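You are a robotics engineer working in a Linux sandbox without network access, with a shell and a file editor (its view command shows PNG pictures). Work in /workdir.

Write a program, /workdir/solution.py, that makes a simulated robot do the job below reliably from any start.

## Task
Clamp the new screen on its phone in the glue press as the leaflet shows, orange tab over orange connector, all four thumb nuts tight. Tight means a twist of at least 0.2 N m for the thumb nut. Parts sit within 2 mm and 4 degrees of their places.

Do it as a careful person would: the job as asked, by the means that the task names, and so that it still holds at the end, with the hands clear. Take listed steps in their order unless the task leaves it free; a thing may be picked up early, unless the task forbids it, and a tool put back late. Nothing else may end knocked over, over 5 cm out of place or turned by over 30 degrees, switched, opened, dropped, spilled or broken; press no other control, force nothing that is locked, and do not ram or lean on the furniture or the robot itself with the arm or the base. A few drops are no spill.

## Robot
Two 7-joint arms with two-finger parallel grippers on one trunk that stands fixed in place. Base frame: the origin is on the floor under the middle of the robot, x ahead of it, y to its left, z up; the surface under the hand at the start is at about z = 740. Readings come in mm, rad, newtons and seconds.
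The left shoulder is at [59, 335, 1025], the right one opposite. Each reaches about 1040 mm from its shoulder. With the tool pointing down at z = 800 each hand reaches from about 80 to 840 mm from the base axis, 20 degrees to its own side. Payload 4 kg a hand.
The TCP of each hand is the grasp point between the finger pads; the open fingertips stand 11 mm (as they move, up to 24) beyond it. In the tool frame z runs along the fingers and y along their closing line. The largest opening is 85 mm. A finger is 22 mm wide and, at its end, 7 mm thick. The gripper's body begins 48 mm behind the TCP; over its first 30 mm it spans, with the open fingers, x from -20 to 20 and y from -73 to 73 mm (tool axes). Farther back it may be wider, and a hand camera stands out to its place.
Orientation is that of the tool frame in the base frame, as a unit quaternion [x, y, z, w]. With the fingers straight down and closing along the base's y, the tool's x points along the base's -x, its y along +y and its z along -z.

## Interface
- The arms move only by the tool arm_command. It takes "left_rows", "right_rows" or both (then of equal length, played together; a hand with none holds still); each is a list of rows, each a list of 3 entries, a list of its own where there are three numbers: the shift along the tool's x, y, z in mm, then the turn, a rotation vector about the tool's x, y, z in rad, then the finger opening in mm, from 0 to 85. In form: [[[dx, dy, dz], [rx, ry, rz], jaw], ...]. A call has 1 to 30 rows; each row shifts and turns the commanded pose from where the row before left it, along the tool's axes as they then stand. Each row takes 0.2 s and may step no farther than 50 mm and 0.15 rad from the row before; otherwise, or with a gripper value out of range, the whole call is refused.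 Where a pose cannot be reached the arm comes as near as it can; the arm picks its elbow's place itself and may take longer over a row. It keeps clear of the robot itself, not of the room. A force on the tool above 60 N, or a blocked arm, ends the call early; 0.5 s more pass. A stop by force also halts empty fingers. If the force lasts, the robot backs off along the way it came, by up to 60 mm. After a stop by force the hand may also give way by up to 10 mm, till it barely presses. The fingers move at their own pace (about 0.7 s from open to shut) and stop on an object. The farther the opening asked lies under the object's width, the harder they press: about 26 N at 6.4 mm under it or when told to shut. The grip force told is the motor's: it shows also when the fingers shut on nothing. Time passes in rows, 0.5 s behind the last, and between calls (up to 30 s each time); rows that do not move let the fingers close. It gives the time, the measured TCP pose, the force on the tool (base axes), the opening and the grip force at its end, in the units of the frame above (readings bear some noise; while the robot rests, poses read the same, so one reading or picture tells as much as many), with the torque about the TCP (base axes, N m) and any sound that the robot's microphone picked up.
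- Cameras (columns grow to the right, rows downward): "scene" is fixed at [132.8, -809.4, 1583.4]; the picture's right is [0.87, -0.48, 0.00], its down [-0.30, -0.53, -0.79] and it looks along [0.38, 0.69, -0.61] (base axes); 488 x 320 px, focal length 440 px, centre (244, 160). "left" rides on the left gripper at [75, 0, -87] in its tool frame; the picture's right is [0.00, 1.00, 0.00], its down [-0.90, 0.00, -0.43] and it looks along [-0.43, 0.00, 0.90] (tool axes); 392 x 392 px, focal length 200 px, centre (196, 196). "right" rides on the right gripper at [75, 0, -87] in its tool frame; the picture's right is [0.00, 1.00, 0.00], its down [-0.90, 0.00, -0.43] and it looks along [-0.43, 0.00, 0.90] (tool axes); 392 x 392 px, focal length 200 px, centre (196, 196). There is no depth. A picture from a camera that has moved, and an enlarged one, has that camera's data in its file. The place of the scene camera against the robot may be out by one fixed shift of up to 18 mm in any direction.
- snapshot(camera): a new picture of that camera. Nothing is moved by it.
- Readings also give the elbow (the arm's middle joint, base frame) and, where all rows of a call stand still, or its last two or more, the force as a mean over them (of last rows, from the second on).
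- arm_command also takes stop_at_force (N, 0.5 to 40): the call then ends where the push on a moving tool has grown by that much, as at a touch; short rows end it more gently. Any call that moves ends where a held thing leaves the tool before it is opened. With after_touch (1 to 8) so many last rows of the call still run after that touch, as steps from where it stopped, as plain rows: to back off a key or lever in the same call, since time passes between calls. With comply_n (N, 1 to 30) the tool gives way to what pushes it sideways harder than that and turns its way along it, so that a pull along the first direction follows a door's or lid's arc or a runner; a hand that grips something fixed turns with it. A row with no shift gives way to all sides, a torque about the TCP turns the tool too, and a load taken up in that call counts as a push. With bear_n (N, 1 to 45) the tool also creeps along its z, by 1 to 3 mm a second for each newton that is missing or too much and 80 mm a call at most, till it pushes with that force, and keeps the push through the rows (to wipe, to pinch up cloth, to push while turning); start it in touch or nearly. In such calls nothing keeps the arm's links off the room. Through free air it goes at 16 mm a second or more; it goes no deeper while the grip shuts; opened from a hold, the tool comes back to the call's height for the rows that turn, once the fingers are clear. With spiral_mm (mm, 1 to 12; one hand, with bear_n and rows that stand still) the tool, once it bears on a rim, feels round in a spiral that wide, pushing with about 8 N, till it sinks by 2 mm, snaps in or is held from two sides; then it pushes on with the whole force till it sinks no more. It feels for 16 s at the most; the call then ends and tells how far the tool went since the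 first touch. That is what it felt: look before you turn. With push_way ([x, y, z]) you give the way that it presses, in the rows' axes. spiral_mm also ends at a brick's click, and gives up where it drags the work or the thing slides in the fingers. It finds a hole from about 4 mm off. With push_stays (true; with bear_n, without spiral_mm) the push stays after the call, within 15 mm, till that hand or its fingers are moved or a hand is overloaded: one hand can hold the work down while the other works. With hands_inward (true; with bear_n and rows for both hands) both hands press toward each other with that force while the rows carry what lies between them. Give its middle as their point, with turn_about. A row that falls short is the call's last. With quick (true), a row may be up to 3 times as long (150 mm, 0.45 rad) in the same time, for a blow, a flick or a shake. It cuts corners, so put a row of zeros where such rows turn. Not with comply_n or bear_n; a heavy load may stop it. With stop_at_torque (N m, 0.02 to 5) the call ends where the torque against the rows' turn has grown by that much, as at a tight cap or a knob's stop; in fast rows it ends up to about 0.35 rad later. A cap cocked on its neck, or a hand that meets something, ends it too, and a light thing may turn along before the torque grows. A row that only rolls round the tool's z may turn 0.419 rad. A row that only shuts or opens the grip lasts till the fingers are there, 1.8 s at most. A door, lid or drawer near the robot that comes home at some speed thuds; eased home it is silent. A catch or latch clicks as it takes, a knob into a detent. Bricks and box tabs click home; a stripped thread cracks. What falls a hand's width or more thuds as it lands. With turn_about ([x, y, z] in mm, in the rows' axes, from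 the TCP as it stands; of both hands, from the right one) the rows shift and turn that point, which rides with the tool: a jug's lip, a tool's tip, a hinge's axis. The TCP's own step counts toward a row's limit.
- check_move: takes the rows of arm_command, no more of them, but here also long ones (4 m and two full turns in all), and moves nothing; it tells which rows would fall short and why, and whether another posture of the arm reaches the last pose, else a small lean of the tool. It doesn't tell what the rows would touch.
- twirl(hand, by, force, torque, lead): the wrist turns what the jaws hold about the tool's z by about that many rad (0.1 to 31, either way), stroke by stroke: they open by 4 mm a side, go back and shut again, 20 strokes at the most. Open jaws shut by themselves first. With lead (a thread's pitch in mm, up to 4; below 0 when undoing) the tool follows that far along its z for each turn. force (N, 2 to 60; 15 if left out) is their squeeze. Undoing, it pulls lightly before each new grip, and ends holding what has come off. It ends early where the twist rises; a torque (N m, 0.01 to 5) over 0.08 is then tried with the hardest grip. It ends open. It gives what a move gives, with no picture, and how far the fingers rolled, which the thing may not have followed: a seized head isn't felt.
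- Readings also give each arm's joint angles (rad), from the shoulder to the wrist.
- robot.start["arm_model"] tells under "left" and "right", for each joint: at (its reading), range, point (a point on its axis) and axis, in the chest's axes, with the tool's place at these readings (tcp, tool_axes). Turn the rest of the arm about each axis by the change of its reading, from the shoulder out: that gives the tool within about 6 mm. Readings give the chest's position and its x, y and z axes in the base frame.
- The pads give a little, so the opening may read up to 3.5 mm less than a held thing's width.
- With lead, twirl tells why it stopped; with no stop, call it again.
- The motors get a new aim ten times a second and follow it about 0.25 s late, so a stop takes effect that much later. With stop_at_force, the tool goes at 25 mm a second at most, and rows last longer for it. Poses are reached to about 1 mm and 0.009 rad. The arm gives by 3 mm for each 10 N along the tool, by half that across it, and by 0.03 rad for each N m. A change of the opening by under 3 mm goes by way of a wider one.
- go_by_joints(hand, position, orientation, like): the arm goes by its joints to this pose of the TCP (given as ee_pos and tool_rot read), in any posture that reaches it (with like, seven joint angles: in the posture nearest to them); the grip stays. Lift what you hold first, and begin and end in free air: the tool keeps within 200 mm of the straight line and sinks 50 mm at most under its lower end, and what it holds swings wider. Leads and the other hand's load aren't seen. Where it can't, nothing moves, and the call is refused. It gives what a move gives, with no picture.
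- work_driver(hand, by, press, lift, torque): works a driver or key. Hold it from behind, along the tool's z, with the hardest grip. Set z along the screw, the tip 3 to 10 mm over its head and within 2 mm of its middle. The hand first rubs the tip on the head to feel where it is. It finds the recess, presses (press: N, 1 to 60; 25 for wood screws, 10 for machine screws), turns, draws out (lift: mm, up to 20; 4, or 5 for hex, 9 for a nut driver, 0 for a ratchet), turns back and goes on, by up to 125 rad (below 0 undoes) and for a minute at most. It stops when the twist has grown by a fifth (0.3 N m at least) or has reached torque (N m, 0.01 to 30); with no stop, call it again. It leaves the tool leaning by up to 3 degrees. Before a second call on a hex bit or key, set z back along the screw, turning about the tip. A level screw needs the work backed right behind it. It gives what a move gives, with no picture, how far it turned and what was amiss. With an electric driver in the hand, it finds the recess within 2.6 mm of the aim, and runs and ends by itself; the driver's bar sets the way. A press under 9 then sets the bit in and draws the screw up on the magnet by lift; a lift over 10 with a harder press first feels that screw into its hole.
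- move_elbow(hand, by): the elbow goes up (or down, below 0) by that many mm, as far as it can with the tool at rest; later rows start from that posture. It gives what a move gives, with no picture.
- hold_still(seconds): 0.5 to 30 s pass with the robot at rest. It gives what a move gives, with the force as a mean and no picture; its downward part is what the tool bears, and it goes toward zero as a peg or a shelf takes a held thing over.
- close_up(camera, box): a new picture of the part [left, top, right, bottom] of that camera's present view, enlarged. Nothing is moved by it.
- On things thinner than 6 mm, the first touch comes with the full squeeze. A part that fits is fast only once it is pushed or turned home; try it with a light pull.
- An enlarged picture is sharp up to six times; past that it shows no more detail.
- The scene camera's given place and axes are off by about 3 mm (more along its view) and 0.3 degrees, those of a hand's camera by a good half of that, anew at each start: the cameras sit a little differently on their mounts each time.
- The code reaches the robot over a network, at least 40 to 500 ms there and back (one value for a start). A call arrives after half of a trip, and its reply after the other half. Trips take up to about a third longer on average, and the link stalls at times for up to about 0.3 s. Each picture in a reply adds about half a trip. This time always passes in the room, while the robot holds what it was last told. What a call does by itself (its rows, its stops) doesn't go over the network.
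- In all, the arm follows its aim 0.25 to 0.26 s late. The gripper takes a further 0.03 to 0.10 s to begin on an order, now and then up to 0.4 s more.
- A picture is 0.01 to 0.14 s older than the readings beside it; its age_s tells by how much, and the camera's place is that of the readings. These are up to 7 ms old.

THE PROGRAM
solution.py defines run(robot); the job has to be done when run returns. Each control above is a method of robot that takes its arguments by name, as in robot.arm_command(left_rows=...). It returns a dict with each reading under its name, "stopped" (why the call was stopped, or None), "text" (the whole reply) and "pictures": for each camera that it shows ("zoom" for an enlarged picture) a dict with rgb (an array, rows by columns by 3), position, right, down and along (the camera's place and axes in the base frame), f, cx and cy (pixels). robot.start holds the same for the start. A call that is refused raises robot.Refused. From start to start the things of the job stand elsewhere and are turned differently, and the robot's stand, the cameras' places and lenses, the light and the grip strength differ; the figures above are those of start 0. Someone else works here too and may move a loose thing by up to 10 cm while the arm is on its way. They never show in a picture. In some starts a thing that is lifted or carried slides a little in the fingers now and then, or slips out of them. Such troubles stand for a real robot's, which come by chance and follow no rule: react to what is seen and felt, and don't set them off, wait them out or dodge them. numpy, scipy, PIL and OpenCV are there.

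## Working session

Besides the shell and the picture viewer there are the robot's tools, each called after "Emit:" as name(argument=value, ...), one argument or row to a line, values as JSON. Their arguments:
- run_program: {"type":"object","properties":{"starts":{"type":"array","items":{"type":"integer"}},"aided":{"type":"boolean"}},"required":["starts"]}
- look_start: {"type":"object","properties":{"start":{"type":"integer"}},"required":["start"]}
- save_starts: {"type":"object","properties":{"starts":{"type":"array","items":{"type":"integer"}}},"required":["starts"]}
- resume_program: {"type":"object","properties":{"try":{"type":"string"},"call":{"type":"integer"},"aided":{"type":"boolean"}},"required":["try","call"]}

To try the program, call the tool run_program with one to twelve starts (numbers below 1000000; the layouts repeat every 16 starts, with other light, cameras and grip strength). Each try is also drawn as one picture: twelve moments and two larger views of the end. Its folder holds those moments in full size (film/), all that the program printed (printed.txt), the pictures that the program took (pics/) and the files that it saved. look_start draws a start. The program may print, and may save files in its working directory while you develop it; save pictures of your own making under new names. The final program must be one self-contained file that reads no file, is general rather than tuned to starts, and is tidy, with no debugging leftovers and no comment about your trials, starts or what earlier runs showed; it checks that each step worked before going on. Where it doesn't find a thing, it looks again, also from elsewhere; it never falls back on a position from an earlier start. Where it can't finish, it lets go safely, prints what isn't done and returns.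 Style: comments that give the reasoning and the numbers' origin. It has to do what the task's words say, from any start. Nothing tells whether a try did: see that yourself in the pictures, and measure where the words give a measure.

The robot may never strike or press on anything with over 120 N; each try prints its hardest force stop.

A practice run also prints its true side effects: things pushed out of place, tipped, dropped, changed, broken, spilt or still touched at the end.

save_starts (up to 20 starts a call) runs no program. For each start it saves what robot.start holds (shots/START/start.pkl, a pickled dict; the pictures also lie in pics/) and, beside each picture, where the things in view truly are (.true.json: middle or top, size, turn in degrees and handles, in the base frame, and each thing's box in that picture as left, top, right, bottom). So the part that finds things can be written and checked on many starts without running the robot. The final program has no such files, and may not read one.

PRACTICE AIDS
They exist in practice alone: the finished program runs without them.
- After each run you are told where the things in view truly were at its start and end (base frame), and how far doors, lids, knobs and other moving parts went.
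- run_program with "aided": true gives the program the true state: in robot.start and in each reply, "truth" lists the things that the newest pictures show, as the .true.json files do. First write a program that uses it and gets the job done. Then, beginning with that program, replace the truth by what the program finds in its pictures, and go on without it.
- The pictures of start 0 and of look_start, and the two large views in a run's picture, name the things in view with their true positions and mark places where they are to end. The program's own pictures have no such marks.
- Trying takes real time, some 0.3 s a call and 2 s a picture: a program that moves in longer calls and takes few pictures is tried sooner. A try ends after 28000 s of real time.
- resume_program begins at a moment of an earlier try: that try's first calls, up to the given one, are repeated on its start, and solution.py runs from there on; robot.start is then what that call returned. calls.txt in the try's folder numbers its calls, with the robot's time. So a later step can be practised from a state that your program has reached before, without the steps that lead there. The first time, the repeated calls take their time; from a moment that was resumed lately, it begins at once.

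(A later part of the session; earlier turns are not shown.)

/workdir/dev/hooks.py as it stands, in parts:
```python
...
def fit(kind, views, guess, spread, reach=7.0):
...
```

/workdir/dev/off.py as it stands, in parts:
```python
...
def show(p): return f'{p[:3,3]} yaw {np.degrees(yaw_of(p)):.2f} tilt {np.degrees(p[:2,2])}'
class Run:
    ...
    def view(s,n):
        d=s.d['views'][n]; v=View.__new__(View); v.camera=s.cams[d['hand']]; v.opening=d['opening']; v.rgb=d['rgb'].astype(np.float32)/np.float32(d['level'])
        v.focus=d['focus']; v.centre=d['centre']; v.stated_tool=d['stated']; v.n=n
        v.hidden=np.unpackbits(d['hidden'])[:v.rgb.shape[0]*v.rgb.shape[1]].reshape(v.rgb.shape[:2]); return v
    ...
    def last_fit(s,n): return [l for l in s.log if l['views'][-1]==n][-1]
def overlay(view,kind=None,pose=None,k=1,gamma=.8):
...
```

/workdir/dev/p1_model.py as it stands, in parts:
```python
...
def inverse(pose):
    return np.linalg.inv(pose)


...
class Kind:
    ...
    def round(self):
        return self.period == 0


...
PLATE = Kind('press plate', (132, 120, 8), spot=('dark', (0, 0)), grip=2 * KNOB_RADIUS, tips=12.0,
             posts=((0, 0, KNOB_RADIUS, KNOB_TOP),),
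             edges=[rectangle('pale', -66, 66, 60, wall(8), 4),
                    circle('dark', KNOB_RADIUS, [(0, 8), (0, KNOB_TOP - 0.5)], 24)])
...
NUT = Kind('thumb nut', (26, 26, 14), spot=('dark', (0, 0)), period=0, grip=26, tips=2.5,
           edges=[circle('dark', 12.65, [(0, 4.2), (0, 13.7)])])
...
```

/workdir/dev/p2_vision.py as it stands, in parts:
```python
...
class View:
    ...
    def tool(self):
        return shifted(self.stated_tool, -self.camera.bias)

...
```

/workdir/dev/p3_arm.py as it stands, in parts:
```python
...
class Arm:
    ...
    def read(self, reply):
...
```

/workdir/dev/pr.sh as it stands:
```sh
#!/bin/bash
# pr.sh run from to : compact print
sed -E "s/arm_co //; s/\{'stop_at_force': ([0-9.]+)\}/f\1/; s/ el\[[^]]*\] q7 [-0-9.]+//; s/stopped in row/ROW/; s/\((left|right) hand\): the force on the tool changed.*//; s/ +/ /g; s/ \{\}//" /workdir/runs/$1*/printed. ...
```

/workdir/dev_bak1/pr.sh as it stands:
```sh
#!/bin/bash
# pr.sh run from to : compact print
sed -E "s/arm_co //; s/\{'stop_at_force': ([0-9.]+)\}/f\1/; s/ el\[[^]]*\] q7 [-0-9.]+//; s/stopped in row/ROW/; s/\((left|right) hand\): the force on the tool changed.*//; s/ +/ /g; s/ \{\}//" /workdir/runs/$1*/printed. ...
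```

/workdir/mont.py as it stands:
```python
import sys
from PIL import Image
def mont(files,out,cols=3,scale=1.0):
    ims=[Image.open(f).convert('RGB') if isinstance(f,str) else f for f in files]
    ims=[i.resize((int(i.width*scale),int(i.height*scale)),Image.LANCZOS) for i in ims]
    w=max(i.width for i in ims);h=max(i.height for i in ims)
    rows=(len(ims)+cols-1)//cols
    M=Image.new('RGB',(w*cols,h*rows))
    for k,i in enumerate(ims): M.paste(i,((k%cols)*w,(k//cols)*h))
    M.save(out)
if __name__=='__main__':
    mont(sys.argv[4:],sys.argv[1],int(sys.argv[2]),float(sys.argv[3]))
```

```bash
cd /workdir; bash dev/pr.sh 012 18 46 140; echo ...; bash dev/pr.sh 012 62 143 140 | grep -v "fit rubber\|fit thumb"
```

```text
 fit screen v[130] [674.11 100.59 815.61] yaw -90.32 tilt [-0.08 -0.09] share 0.91 moved [-0.16 0.06 -0.13]
 #131 t200.3 l n7 f6.0 p[674.7 99.3 801.7] w48.8 g25.0 F[ 0.4 0.1 -0.8] T[ 0. -0.02 0. ] 
 fit screen v[132] [674.3 99.56 781.28] yaw -90.32 tilt [-0.13 -0.04] share 0.88 moved [ 0.01 0. -0.01]
 #133 t202.0 l n3 f6.0 p[674.9 99.7 788.8] w48.8 g25.3 F[ 1.2 0.2 -0.2] T[-0.01 0.03 -0.01] 
 #134 t203.7 l n9 f3.0 p[675.1 99.4 787.3] w48.8 g24.9 F[0.1 0. 1. ] T[-0.04 0.02 0.01] ROW 5 
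 #135 t204.6 l n1 f6.0 p[675.1 99.4 787.4] w48.8 g25.6 F[0.6 0.1 0.7] T[-0.01 0. 0.01] 
 #136 t205.5 l n1 f3 p[675.1 99.4 787.4] w48.8 g25.1 F[-1. 0. 0.6] T[-0.01 0.07 0.02] 
 #137 t206.4 l n1 f3 p[674.9 99.6 788.5] w48.8 g25.0 F[ 0. 0.7 -0.8] T[-0.02 0. 0.02] 
 #138 t207.3 l n1 f3 p[676. 99.1 787.7] w48.8 g24.4 F[-0.2 -0.3 -0.1] T[ 0.02 0.01 -0.02] 
 #139 t208.2 l n1 f3 p[676. 99.3 787.7] w48.8 g24.7 F[-0.5 0.3 -0.2] T[-0.05 -0.01 -0.01] 
 #140 t209.0 l n1 f3 p[675.1 99.9 788.3] w48.8 g24.7 F[ 0.5 -0.7 -0.7] T[ 0.04 -0.01 0.01] 
 #141 t209.9 l n1 f3 p[675.2 99.9 787.6] w48.8 g25.2 F[-0.2 0.1 0. ] T[-0.03 -0.01 0.01] 
 #142 t210.8 l n1 f3 p[675.7 100.2 788. ] w48.8 g25.2 F[-0.1 0.9 0. ] T[-0.04 0.01 0.01] 
 #143 t211.7 l n1 f3 p[675.7 100.1 787.9] w48.8 g25.5 F[-0.5 -0.1 0.3] T[0.02 0.02 0.01] 
 #144 t212.6 l n1 f3 p[675.3 99.4 787.7] w48.8 g25.0 F[-0.2 0.4 -0.7] T[-0.01 0. 0.03] 
 #145 t213.4 l n1 f3 p[675.4 99.5 787.8] w48.8 g24.6 F[ 0.4 0.2 -0.1] T[0.02 0.01 0. ] 
 #146 t214.3 l n1 f3 p[675.5 99.5 787.3] w48.8 g25.0 F[-0.2 0. 0.7] T[-0.06 0.03 0.02] 
 #147 t215.4 l n1 p[675.6 99.9 787.2] w57.3 g0.2 F[0.2 0.1 0. ] T[-0.03 -0.02 0.02] 
 #148 t216.3 l n1 p[675.6 99.9 798.1] w57.3 g0.0 F[-0.5 0.3 -1. ] T[ 0.01 -0.04 0.02] 
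 fit screen v[149] [675.07 99.67 764.5 ] yaw -90.81 tilt [0. 0.03] share 0.74 moved [ 0.31 0.55 -0.01]
 #150 t218.2 l n1 p[675.7 99.9 798.2] w0.0 g21.0 F[-0.3 -0.1 0.5] T[ 0. -0.01 0.04] 
 #151 t220.4 l n8 f6.0 p[685.8 63.2 796.2] w0.0 g21.4 F[-0.5 -0.7 -0.3] T[-0.02 -0.02 -0.01] 
 #152 t222.7 l n21 f3.0 p[686.3 63.3 791.3] w0.0 g16.1 F[0. 0.7 0.4] T[ 0.01 0.01 -0.01] ROW 8 
 #153 t223.7 l n1 p[685.9 63.7 797.3] w0.0 g21.3 F[-0.5 -0.5 -0.1] T[-0.01 -0.03 0.01] 
HEIGHT 0.12987414264568997
 #154 t227.6 l n16 f6.0 p[662.6 136.3 796.5] w0.0 g21.0 F[ 0.1 -0.2 -0.3] T[ 0.01 -0.04 0.02] 
 #155 t230.1 l n21 f3.0 p[662.5 135.4 791.4] w0.0 g15.7 F[0.4 0.5 0.2] T[ 0. 0.03 -0.01] ROW 9 
 #156 t231.1 l n1 p[662. 135.7 796.3] w0.0 g20.8 F[ 0.4 -0.3 -0.5] T[-0.03 -0.01 0. ] 
HEIGHT 0.2298741426457127
...
 #166 t247.7 l n10 p[674.9 100.4 839. ] w48.0 g21.1 F[-0.3 -0.2 -0.6] T[0. 0.02 0. ] 
 fit pressure pad v[167] [675. 100.47 814.9 ] yaw 89.91 tilt [ 0.11 -0.32] share 1.00 moved [ 0.21 0.15 -0.77]
 #168 t250.6 l n9 f6.0 p[674.6 100.9 795. ] w48.0 g21.7 F[-0.5 -1.3 1.1] T[-0.02 0.02 0.01] 
 fit pressure pad v[169] [674.1 100.56 770.51] yaw 89.39 tilt [ 0.12 -0.27] share 1.00 moved [-0.05 0.02 0.15]
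 #170 t251.8 l n1 f6.0 p[674.3 100.2 793.1] w48.0 g20.7 F[-0.7 0.7 0.5] T[ 0.02 -0.01 -0.02] 
 #171 t252.7 l n1 f3 p[675.4 99.9 793.2] w48.0 g21.2 F[ 0.2 0.2 -0.6] T[-0.01 -0.02 -0.01] 
 #172 t253.5 l n1 f3 p[674.4 100.5 793.1] w48.0 g20.7 F[0.3 0.3 0.3] T[-0.01 0. 0. ] 
 #173 t254.4 l n1 f3 p[674.4 99.7 792.8] w48.0 g21.6 F[-0.1 -0.3 -0.4] T[ 0.03 -0.06 0. ] 
 #174 t256.2 l n4 f3.0 p[674.8 99.4 791.5] w48.0 g21.0 F[-0.3 0.3 1.4] T[-0.02 0.01 0.02] ROW 4 
 #175 t257.3 l n1 p[674.8 99.4 791.4] w56.0 g0.0 F[0. 0.7 1.8] T[-0.01 -0.01 0. ] 
 #176 t258.2 l n1 p[674.3 99.9 808.1] w56.0 g0.1 F[ 0.5 0.5 -0.4] T[-0.04 -0.01 -0.02] 
 fit pressure pad v[177] [674.65 99.64 766.92] yaw 89.53 tilt [-0.02 -0.3 ] share 1.00 moved [-0.34 -0.13 -0.19]
 -> pressure pad [ 0.7 -0.33 15.21] [674.65 99.64 766.92] yaw 89.53 tilt [-0.02 -0.3 ]
== 5 make room round the press call 177 t 258 real 140 cpu 4
 plan thumb nut [641.04 201.43] left cost 0.37 lean 0 hold [-4. 0. 26.31] rolls 1.78 3.15
 plan thumb nut [641.04 201.43] left cost 0.37 lean 0 hold [-4. 0. 26.31] rolls 1.78 3.15
 plan thumb nut [670.37 -3.81] right cost 0.05 lean 0 hold [ 0. 0. 26.31] rolls 1.08 3.14
 plan thumb nut [670.37 -3.81] right cost 0.05 lean 0 hold [ 0. 0. 26.31] rolls 1.08 3.14
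 -> pressure pad [ 0.7 -0.33 15.21] [674.65 99.64 766.92] yaw 89.53 tilt [-0.02 -0.3 ]
== 6 plate onto the studs call 177 t 258 real 142 cpu 6
 plan press plate [ 682.02 -118.21] right cost 1.26 lean 5 hold [-2.43 4.21 36.8 ] rolls 3.15 3.05
 #178 t261.8 l n2 p[674.2 100. 860.9] w56.0 g0.1 F[-0.5 -0.4 -1.5] T[0.01 0.01 0. ] 
 #179 t264.6 l n10 p[ 389.5 370.9 1000.5] w56.0 g0.1 F[-0.5 -0.2 0.2] T[ 0. -0.01 -0.01] 
 #180 t270.1 r n20 p[ 676.7 -120.2 862.3] w34.3 g0.1 F[0.3 0.4 0.2] T[-0.01 -0.01 -0.01] 
 fit press plate v[181] [ 682.28 -118.36 739.71] yaw 79.32 tilt [-0. -0.] share 0.78 moved [-0.1 -0.29 -0. ]
 fit press plate v[181] [ 682.29 -118.28 739.04] yaw 79.28 tilt [-0.35 -0.55] share 0.88 moved [-0.02 -0.28 -0.66]
 plan press plate [ 682.29 -118.28] right cost 1.06 lean 5 hold [-2.43 4.21 36.8 ] rolls 3.15 3.05
 #182 t274.7 r n15 f6.0 p[ 677.4 -119.8 788.6] w33.9 g0.2 F[-0.8 -0.4 0.5] T[-0.03 0.01 -0.01] 
 fit press plate v[181, 183] [ 682.61 -118.53 739.71] yaw 79.39 tilt [-0. -0.] share 0.70 moved [-0.19 -0.35 -0.01]
 fit press plate v[181, 183] [ 682.29 -118.43 738.87] yaw 79.26 tilt [-0.33 -0.55] share 0.84 moved [-0.15 -0.03 -0.17]
 fit press plate v[183] [ 682.61 -118.64 739.11] yaw 79.32 tilt [-0.29 -0.51] share 0.86 moved [-0.15 -0.35 0.24]
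 #184 t277.0 r n5 f4 p[ 677.2 -120.3 775.9] w33.9 g0.0 F[-0.4 0.6 0. ] T[ 0.01 0.01 -0.04] 
 #185 t278.8 r n1 p[ 677.6 -119.6 776.2] w26.3 g25.0 F[ 0.8 -0.3 -0.2] T[-0.1 0.15 0.01] 
 TROUBLE the press plate is not in the fingers call 185
plate onto the studs: the press plate is not in the fingers
 #186 t279.9 r n1 p[ 677.4 -119.9 775.1] w34.9 g0.1 F[-0.3 0.7 0.7] T[-0.03 0.01 0. ] 
 #187 t281.0 r n2 p[ 676.4 -121.6 860.8] w59.8 g0.1 F[-0.2 -0.3 -0.4] T[ 0.02 0. -0.04] 
 #188 t283.6 r n9 p[ 635.7 -314.4 1038.8] w59.8 g0.0 F[-0.3 0.8 0.2] T[-0.02 -0.02 0.02] 
 #191 t286.4 r n8 p[ 350.5 -479.8 998.8] w59.8 g0.1 F[ 0.1 -0.1 0.6] T[-0.05 0.04 0. ] 
 #192 t291.4 l n21 p[ 634.5 -20.2 1039.1] w60.3 g0.0 F[ 0. -0.2 -0.5] T[ 0.01 -0.02 0.03] 
 #195 t294.2 l n7 p[ 634.4 275.9 1040.7] w60.3 g0.0 F[-0.4 -0.2 -0.3] T[ 0.01 -0.02 -0.01] 
 fit press plate v[194, 190, 193] [ 682.34 -116.84 739.71] yaw 79.15 tilt [-0. -0.] share 0.83 moved [-0.13 1.41 -0. ]
== 6 plate onto the studs call 197 t 294 real 176 cpu 10
 plan press plate [ 682.34 -116.84] right cost 1.18 lean 5 hold [-3.44 3.44 36.8 ] rolls 3.41 3.31
 #198 t299.9 l n6 p[ 390.4 370.9 1001.2] w60.3 g0.1 F[ 0.2 -0.1 0.3] T[-0.02 -0.02 0.01] 
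 #199 t303.0 r n12 p[ 678.7 -119.5 859.4] w33.8 g0.1 F[0.6 0.2 0. ] T[ 0.07 0.05 -0.01] 
 fit press plate v[200] [ 682.43 -117.91 739.71] yaw 79.35 tilt [-0. -0.] share 0.70 moved [-1.04 -0.29 -0. ]
 fit press plate v[200] [ 682.5 -117.85 738.99] yaw 79.36 tilt [-0.48 -0.37] share 0.87 moved [-0.97 -0.35 -0.71]
 plan press plate [ 682.5 -117.85] right cost 1.05 lean 5 hold [-3.44 3.44 36.8 ] rolls 3.42 3.31
 #201 t307.4 r n15 f6.0 p[ 678.3 -121.2 787.1] w33.8 g0.1 F[-0.1 -0.2 -0.2] T[-0.03 0.05 0.01] 
 fit press plate v[200, 202] [ 682.39 -117.99 739.7 ] yaw 79.32 tilt [-0. 0.] share 0.69 moved [-0.15 0.08 -0.01]
 fit press plate v[200, 202] [ 682.4 -117.94 738.89] yaw 79.35 tilt [-0.3 -0.48] share 0.88 moved [-0.1 0.08 -0.1 ]
 fit press plate v[202] [ 682.3 -117.97 738.91] yaw 79.35 tilt [-0.31 -0.44] share 0.88 moved [-0.05 0.09 0.01]
 #203 t309.6 r n4 f4 p[ 678.2 -120.9 775.6] w33.8 g0.0 F[-0.5 0. -0.5] T[ 0.01 -0.01 -0.02] 
 #204 t310.6 r n1 p[ 678.1 -121. 775.5] w24.8 g24.3 F[-0.8 0.1 0.4] T[ 0.01 0.05 -0.02] 
 #205 t311.7 r n2 p[ 677.3 -120.3 851.6] w24.8 g24.1 F[ 0.3 0.2 -3.1] T[ 0. 0. -0.04] 
 #206 t314.0 r n5 p[669.8 97.8 851. ] w24.8 g24.3 F[ 0.3 -0.5 -1.6] T[ 0.03 -0.05 -0.02] 
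 fit press plate v[207] [673.49 101.47 814.58] yaw 89.88 tilt [ 0.16 -0.21] share 0.87 moved [ 0.08 -0.15 -0.06]
 #208 t315.6 r n3 f6.0 p[670.2 96.6 840.4] w24.8 g24.0 F[-1.1 -0.2 -1. ] T[0. 0. 0.02] 
 fit press plate v[209] [673.99 100.21 803.97] yaw 89.78 tilt [ 0.15 -0.23] share 0.82 moved [0.02 0.13 0.04]
 #210 t316.8 r n1 f6.0 p[671.5 96.2 838.5] w24.8 g24.0 F[-0.1 0.7 -1.4] T[0. 0.01 0. ] 
 #211 t317.7 r n1 f3 p[671.5 96.3 839. ] w24.8 g24.4 F[-0.1 0.8 -1.6] T[-0.03 0.02 -0.02] 
 #212 t319.2 r n4 f3.0 p[672.1 97. 835.5] w24.8 g24.1 F[-0.5 -0.3 -0.7] T[-0.04 0.01 0.01] 
 #213 t321.7 r n18 f6 p[672.2 97.1 827.7] w24.8 g24.4 F[-1.9 -1.9 -0.4] T[ 0.07 -0.08 0.01] ROW 9 
 #214 t323.0 r n3 f6.0 p[671.3 97.4 839.2] w24.8 g24.2 F[ 0.3 -0.4 -1.9] T[-0.02 -0.01 0.03] 
 fit press plate v[215] [675.02 101.12 802.54] yaw 89.81 tilt [ 0.14 -0.38] share 0.83 moved [ 0.04 -0.19 0.11]
 #216 t324.3 r n1 f6.0 p[670.1 97.2 838. ] w24.8 g24.0 F[ 0. -1.1 -1.4] T[ 0.03 -0.09 0.01] 
 #217 t325.2 r n1 f3 p[671. 96.8 838.5] w24.8 g24.7 F[ 0.1 0.1 -2.4] T[ 0.02 0.01 -0.02] 
 #218 t326.7 r n4 f3.0 p[671.5 97.2 834.4] w24.8 g23.6 F[-0.3 -0.3 -1.5] T[-0.02 0.02 -0.01] 
 #219 t331.1 r n17 f6 p[672.1 96.9 812.6] w24.8 g23.9 F[-0.3 -0.6 -2.1] T[0.02 0.05 0.05] ROW 17 
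 #220 t332.3 r n1 p[672.2 96.9 812.8] w32.5 g0.0 F[-0.3 0.9 0.1] T[-0.02 -0.01 0.01] 
 #221 t333.3 r n1 p[672. 97.6 827.9] w32.5 g0.0 F[-0.8 -0.1 -0.9] T[-0.02 0.01 -0.02] 
 fit press plate v[222] [676.15 100.94 776.23] yaw 89.97 tilt [ 0.25 -0.56] share 0.82 moved [ 0.61 -1.16 0.51]
 -> press plate [-0.61 1.16 24.51] [676.15 100.94 776.23] yaw 89.97 tilt [ 0.25 -0.56]
```

```bash
cd /workdir; bash dev/pr.sh 012 293 406 130 | grep -v "n1 f3 " | head -64; echo; bash dev/pr.sh 012 685 728 130 | grep -v "n1 f3 " | tail -22
```

```text
== 11 nut onto a stud call 344 t 494 real 376 cpu 19
 plan thumb nut [ 486.27 -239.7 ] None
 plan thumb nut [670.9 -3.65] left cost 0.00 lean 0 hold [ 0. 0. 26.31] rolls 2.07 3.84
 plan thumb nut [476.49 203.52] left cost -0.63 lean 0 hold [ 0. 0. 26.31] rolls 3.70 3.84
 plan thumb nut [640.83 201.68] left cost 0.06 lean 0 hold [-4. 0. 26.31] rolls 4.92 3.84
 #345 t496.6 r n1 p[629.8 57.2 870.3] w25.9 g0.0 F[ 0. -0.1 0.8] T[ 0.06 -0.01 0.01] 
 #346 t500.9 r n14 p[ 348.3 -476.8 1002.3] w25.9 g0.1 F[-0.8 0. 0.8] T[ 0.01 -0.03 0.02] 
 #347 t502.8 l n6 p[476.7 202.6 868.1] w36.1 g0.2 F[-0.8 0.3 -0.4] T[-0.03 -0.03 -0.03] 
 fit thumb nut v[348] [476.46 202.32 739.71] yaw -90.16 tilt [-0. -0.] share 0.98 moved [ 1.2 -0.03 0. ]
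 plan thumb nut [476.46 202.32] left cost -0.68 lean 0 hold [ 0. 0. 26.31] rolls 3.70 3.84
 #349 t507.4 l n17 f6.0 p[477.6 201.8 783.7] w36.1 g0.1 F[-0.1 0.4 -1. ] T[-0.02 0.02 0. ] 
 fit thumb nut v[348, 350] [476.55 202.32 739.71] yaw -90.16 tilt [-0. 0.] share 0.97 moved [-0. 0.09 -0. ]
 fit thumb nut v[350] [476.63 202.32 739.66] yaw -90.16 tilt [0.01 0.01] share 0.96 moved [ 0. 0.09 -0.06]
 #351 t509.7 l n6 f4 p[477.5 200.7 765.3] w36.1 g0.0 F[ 0. -0.8 0.2] T[0.01 0.01 0.01] 
 #354 t513.2 l n1 p[477.1 202. 765.8] w25.3 g24.9 F[ 0.3 -0.6 0.7] T[ 0. -0.01 0. ] 
 #355 t514.4 l n2 p[477.3 201.7 848. ] w25.3 g25.1 F[ 0.4 -0.9 0.5] T[ 0.02 -0.01 0.03] 
 #356 t516.5 l n6 p[723. 144.1 847.3] w25.3 g25.2 F[-0.1 -1.1 -1. ] T[0.03 0.01 0.01] 
 fit thumb nut v[357] [723.02 144.13 821.87] yaw -80.49 tilt [0.01 0.28] share 1.00 moved [0.6 0.11 0.24]
 #358 t518.3 l n4 f6.0 p[723.2 144.7 830.5] w25.3 g25.1 F[0.1 0.1 0.3] T[0. 0.03 0.01] 
 fit thumb nut v[359] [722.84 144.52 804.82] yaw -80.56 tilt [0.09 0.08] share 0.97 moved [-0.04 0.17 0.22]
 #360 t519.5 l n1 f6.0 p[720.8 143.4 828.1] w25.1 g24.1 F[-1.5 0.9 -0.6] T[ 0.03 -0.05 0.01] 
 #362 t521.9 l n5 f3.0 p[721.5 143.4 825.8] w24.9 g23.8 F[-0.4 -1.4 -0.1] T[-0.04 0.03 0.02] ROW 4 
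 fit thumb nut v[363] [722.54 144.36 800.81] yaw -80.57 tilt [ 0.11 -0.24] share 0.88 moved [-0.41 1.4 -0.01]
 #364 t523.2 l n1 f6.0 p[721.8 143.9 827.8] w24.9 g23.7 F[-1.5 -2. 0.1] T[ 0.03 -0.07 0.03] 
 #365 t524.1 l n1 f6.0 p[720.9 143.5 826.6] w24.2 g21.5 F[ 0.9 -1.4 -0.3] T[-0.05 0.01 -0.01] 
 #375 t533.8 l n4 f3.0 p[720.5 143.5 824.3] w24.2 g22.1 F[-0.1 0.5 2.2] T[0.02 0. 0.01] 
 fit thumb nut v[376] [718.7 142.8 800.85] yaw -80.89 tilt [1.12 0.1 ] share 0.81 moved [ 0.87 -3.22 0.03]
 #377 t535.1 l n1 f6.0 p[720.5 143.3 825.9] w24.2 g22.2 F[-0.3 -0.6 -0.2] T[ 0.01 -0.04 0.03] 
 #378 t536.0 l n1 f6.0 p[723. 144. 825.3] w24.2 g21.5 F[-0.7 0.6 -0.6] T[ 0.05 -0.04 -0.02] 
 #380 t538.1 l n4 f3.0 p[723.1 144.1 823.6] w24.2 g21.4 F[-0.3 0.5 -0.1] T[0.07 0. 0.01] ROW 3 
 fit thumb nut v[381] [722.77 144.07 800.81] yaw -80.39 tilt [0.23 0.18] share 0.88 moved [-0.31 1.18 -0. ]
 #382 t539.5 l n1 f6.0 p[723.8 144.2 829.2] w24.2 g21.7 F[0.1 0. 0.5] T[ 0.03 -0.03 -0.02] 
 #383 t540.4 l n1 f6.0 p[722.9 144.1 823.9] w24.2 g21.8 F[ 2.8 -1.4 -1.2] T[-0.05 -0.04 0.01] 
 #408 t564.9 l n3 f3.0 p[722.9 144.1 823.9] w24.2 g21.8 F[ 0. -0.1 1.2] T[ 0.04 -0.02 0. ] ROW 3 
 fit thumb nut v[409] [722.73 144.26 800.81] yaw -80.62 tilt [ 0.24 -0.05] share 0.91 moved [-0.02 0.07 0. ]
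 #410 t566.6 l n1 f6.0 p[722.5 144.3 824. ] w24.2 g21.9 F[ 1. -1. -0.4] T[-0.02 -0.03 -0.02] ROW 1 
 #411 t567.5 l n1 f6.0 p[722.6 144.3 824.8] w24.2 g21.5 F[0.6 0. 0. ] T[-0.01 -0.04 0.01] 
 #419 t575.3 l n4 f3.0 p[722.3 144.2 824. ] w24.2 g22.0 F[ 0.5 -0.6 0.5] T[ 0. -0.04 0. ] ROW 4 
 fit thumb nut v[420] [722.36 144.42 800.82] yaw -80.65 tilt [0.56 0.18] share 0.91 moved [ 0.02 -0.05 0. ]
 #421 t580.6 l n20 {'bear_n': 4} p[721.5 143. 823.4] w24.2 g22.1 F[ 2.2 -0.8 3.6] T[0.04 0.09 0. ] 
 #422 t582.5 l n6 f7 p[721.5 143. 823.4] w24.2 g21.5 F[ 4.2 -2.1 -3.1] T[-0.01 -0.07 0.01] 
 #423 t585.2 l n18 f6.0 p[722.7 142.9 823.7] w24.2 g21.7 F[ 0.1 -0.4 -0.3] T[-0.06 -0.05 0.02] ROW 10 
 #424 t587.1 l n10 f3 p[722.9 143.3 823.7] w24.2 g21.8 F[ 0. -0.2 0.3] T[-0.01 -0.01 -0.03] ROW 5 
 #425 t589.3 l n7 f3 p[722.9 144.1 825.1] w24.2 g21.7 F[-0.3 0.7 -0.6] T[ 0.01 -0.01 0.03] 
 #448 t610.4 l n5 f3.0 p[722.2 144.5 824. ] w24.2 g22.2 F[ 3.6 -0.5 2.2] T[ 0. -0.07 0.03] 
 fit thumb nut v[449] [722.16 143.99 800.81] yaw -80.46 tilt [0.17 0.38] share 0.91 moved [ 0.06 -0.2 -0. ]
 #450 t611.6 l n1 f6.0 p[722.1 144.5 824.2] w24.2 g21.5 F[ 6.2 -1.3 -1. ] T[-0.04 -0.08 0.01] 
 TROUBLE a thumb nut does not take the thread call 450

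 plan thumb nut [577.52 -68.78] left cost -0.02 lean 0 hold [ 0. 0. 26.31] rolls 5.10 3.84
 #716 t974.2 l n17 f6.0 p[577.7 -68.8 783. ] w36.0 g0.0 F[-0.4 0.1 0.7] T[ 0.01 -0.01 -0.02] 
 fit thumb nut v[715, 717] [577.62 -68.85 739.71] yaw -90.16 tilt [-0. 0.] share 0.94 moved [0.07 0.1 0. ]
 fit thumb nut v[717] [577.7 -68.85 739.78] yaw -90.16 tilt [0.01 0.01] share 0.94 moved [0. 0.07 0.06]
 #718 t977.4 l n6 f4 p[577.5 -68.4 765.2] w36.0 g0.2 F[-0.1 -0.4 -0.6] T[ 0.02 -0.03 -0.01] 
 #719 t978.9 l n1 p[577.6 -68.5 765.5] w25.8 g25.7 F[-0.3 -0.4 0.1] T[ 0.02 -0.02 0.01] 
 #720 t980.1 l n2 p[578.8 -67.5 848. ] w25.8 g25.0 F[ 0. 0.2 -0.3] T[ 0.02 -0.02 -0.01] 
 #721 t982.2 l n7 p[722.7 145.2 846.7] w25.8 g25.2 F[ 0.8 -1.2 -1.3] T[-0.01 -0.01 0.02] 
 fit thumb nut v[722] [722.14 144.63 821.1 ] yaw -140.63 tilt [0.07 0.12] share 1.00 moved [ 0.17 -0.12 0.09]
 #723 t984.1 l n4 f6.0 p[722.1 144.4 829.3] w25.8 g25.4 F[ 0.3 -0.1 0.2] T[-0.01 0. -0.01] 
 fit thumb nut v[724] [721.93 144.25 804.07] yaw -140.55 tilt [0.22 0.29] share 1.00 moved [-0.24 0.03 0.27]
 #725 t985.4 l n1 f6.0 p[722.3 144. 827.3] w25.8 g25.4 F[ 1.3 -0.5 -0.1] T[-0.02 -0.01 0. ] 
 #739 t998.4 l n4 f3.0 p[721.7 143.8 825.2] w25.8 g25.5 F[ 0.1 0.1 -1. ] T[-0.04 -0.01 0. ] ROW 4 
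 fit thumb nut v[740] [722.7 144.22 800.81] yaw -140.64 tilt [-0.33 0.1 ] share 0.91 moved [-1.21 0.39 -0.01]
 #741 t999.7 l n1 f6.0 p[721.8 144. 828.6] w25.8 g25.8 F[0.5 0. 0.1] T[-0.02 -0.03 -0.03] 
 #742 t1000.6 l n1 f6.0 p[721. 143.7 825.9] w25.8 g26.2 F[ 1.5 -1.5 -1.1] T[-0.05 -0.05 -0.01] 
 #744 t1003.0 l n4 f3.0 p[720.9 143.6 825.2] w25.8 g25.3 F[-0.1 -0.8 0.9] T[-0.05 -0.02 0.02] ROW 4 
 fit thumb nut v[745] [722.16 144.25 800.8 ] yaw -140.60 tilt [-0.23 -0.3 ] share 0.94 moved [-0.16 0.04 -0.01]
 #746 t1008.4 l n20 {'bear_n': 4} p[722.2 144.5 824. ] w25.8 g25.4 F[ 2.2 -0.5 3.6] T[ 0.02 -0.1 0.04] 
 #747 t1010.6 l n6 f7 p[722.1 144.5 824. ] w25.8 g25.3 F[ 4. -0.1 0.1] T[ 0. -0.01 -0.02] ROW 6 
 #748 t1011.8 l n1 p[720.1 144. 824.5] w35.4 g0.1 F[-0.7 -1.1 -0.2] T[-0.02 -0.01 0.01] 
 -> thumb nut [-44. 46.5 49.1] [721.6 144.21 800.81] yaw -90.16 tilt [-0. -0.]
```

```bash
cd /workdir; cat > dev/t8.py <<'E'
exec(open('/workdir/dev/off.py').read().split("if __name__")[0])
r=Run('012'); ims=[]
for n in (359,363,376,381,409,420,449,724,740,745):
    v=r.view(n); l=r.last_fit(n)
    p,s=fit(NUT,[v],l['pose'],(3,3,3,.05,.05,.03),3)
    print(n,show(p),round(s,2),'hold',(inverse(p)@v.tool)[:3,3], 'tool',v.tool[:3,3])
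    if n in(359,363,381,745): ims.append(overlay(v,NUT,p,.8))
for n in (183,202,209,222):
    v=r.view(n); l=r.last_fit(n); ims.append(overlay(v,PLATE,l['pose'],.8))
mont(ims,'/workdir/pics/m1.png',4,1)
E
python3 dev/t8.py
```

```text
359 [722.56 144.32 804.6 ] yaw -80.55 tilt [0.92 0.87] 0.97 hold [ 0.07 -0.13 25.87] tool [722.86 144.63 830.46]
363 [722.03 144.1  800.27] yaw -80.56 tilt [0.96 0.37] 0.85 hold [ 0.4  -1.32 25.31] tool [721.22 143.66 825.6 ]
376 [719.05 142.94 801.53] yaw -80.88 tilt [2.6  0.58] 0.9 hold [-0.24  0.48 22.7 ] tool [720.52 143.48 824.18]
381 [722.69 144.04 800.81] yaw -80.38 tilt [0.92 0.7 ] 0.87 hold [ 0.04 -0.05 22.77] tool [723.01 144.27 823.58]
409 [722.61 144.2  800.8 ] yaw -80.62 tilt [0.94 0.73] 0.9 hold [ 0.16 -0.23 23.01] tool [722.79 144.3  823.8 ]
420 [722.29 144.38 800.85] yaw -80.64 tilt [1.35 0.73] 0.77 hold [ 0.1  -0.38 22.99] tool [722.47 144.51 823.84]
449 [722.24 144.03 801.02] yaw -80.46 tilt [0.91 0.88] 0.87 hold [ 0.1  -0.38 23.15] tool [722.24 144.22 824.17]
724 [721.85 144.18 804.  ] yaw -140.55 tilt [0.52 0.55] 1.0 hold [-0.11  0.04 25.5 ] tool [722.19 144.46 829.5 ]
740 [722.42 144.11 800.49] yaw -140.64 tilt [0.05 0.22] 0.89 hold [ 0.91 -0.33 24.69] tool [721.53 143.88 825.18]
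745 [722.17 144.24 800.73] yaw -140.60 tilt [-0.28 -0.55] 0.89 hold [ 0.93 -0.42 24.62] tool [721.07 143.74 825.34]
```

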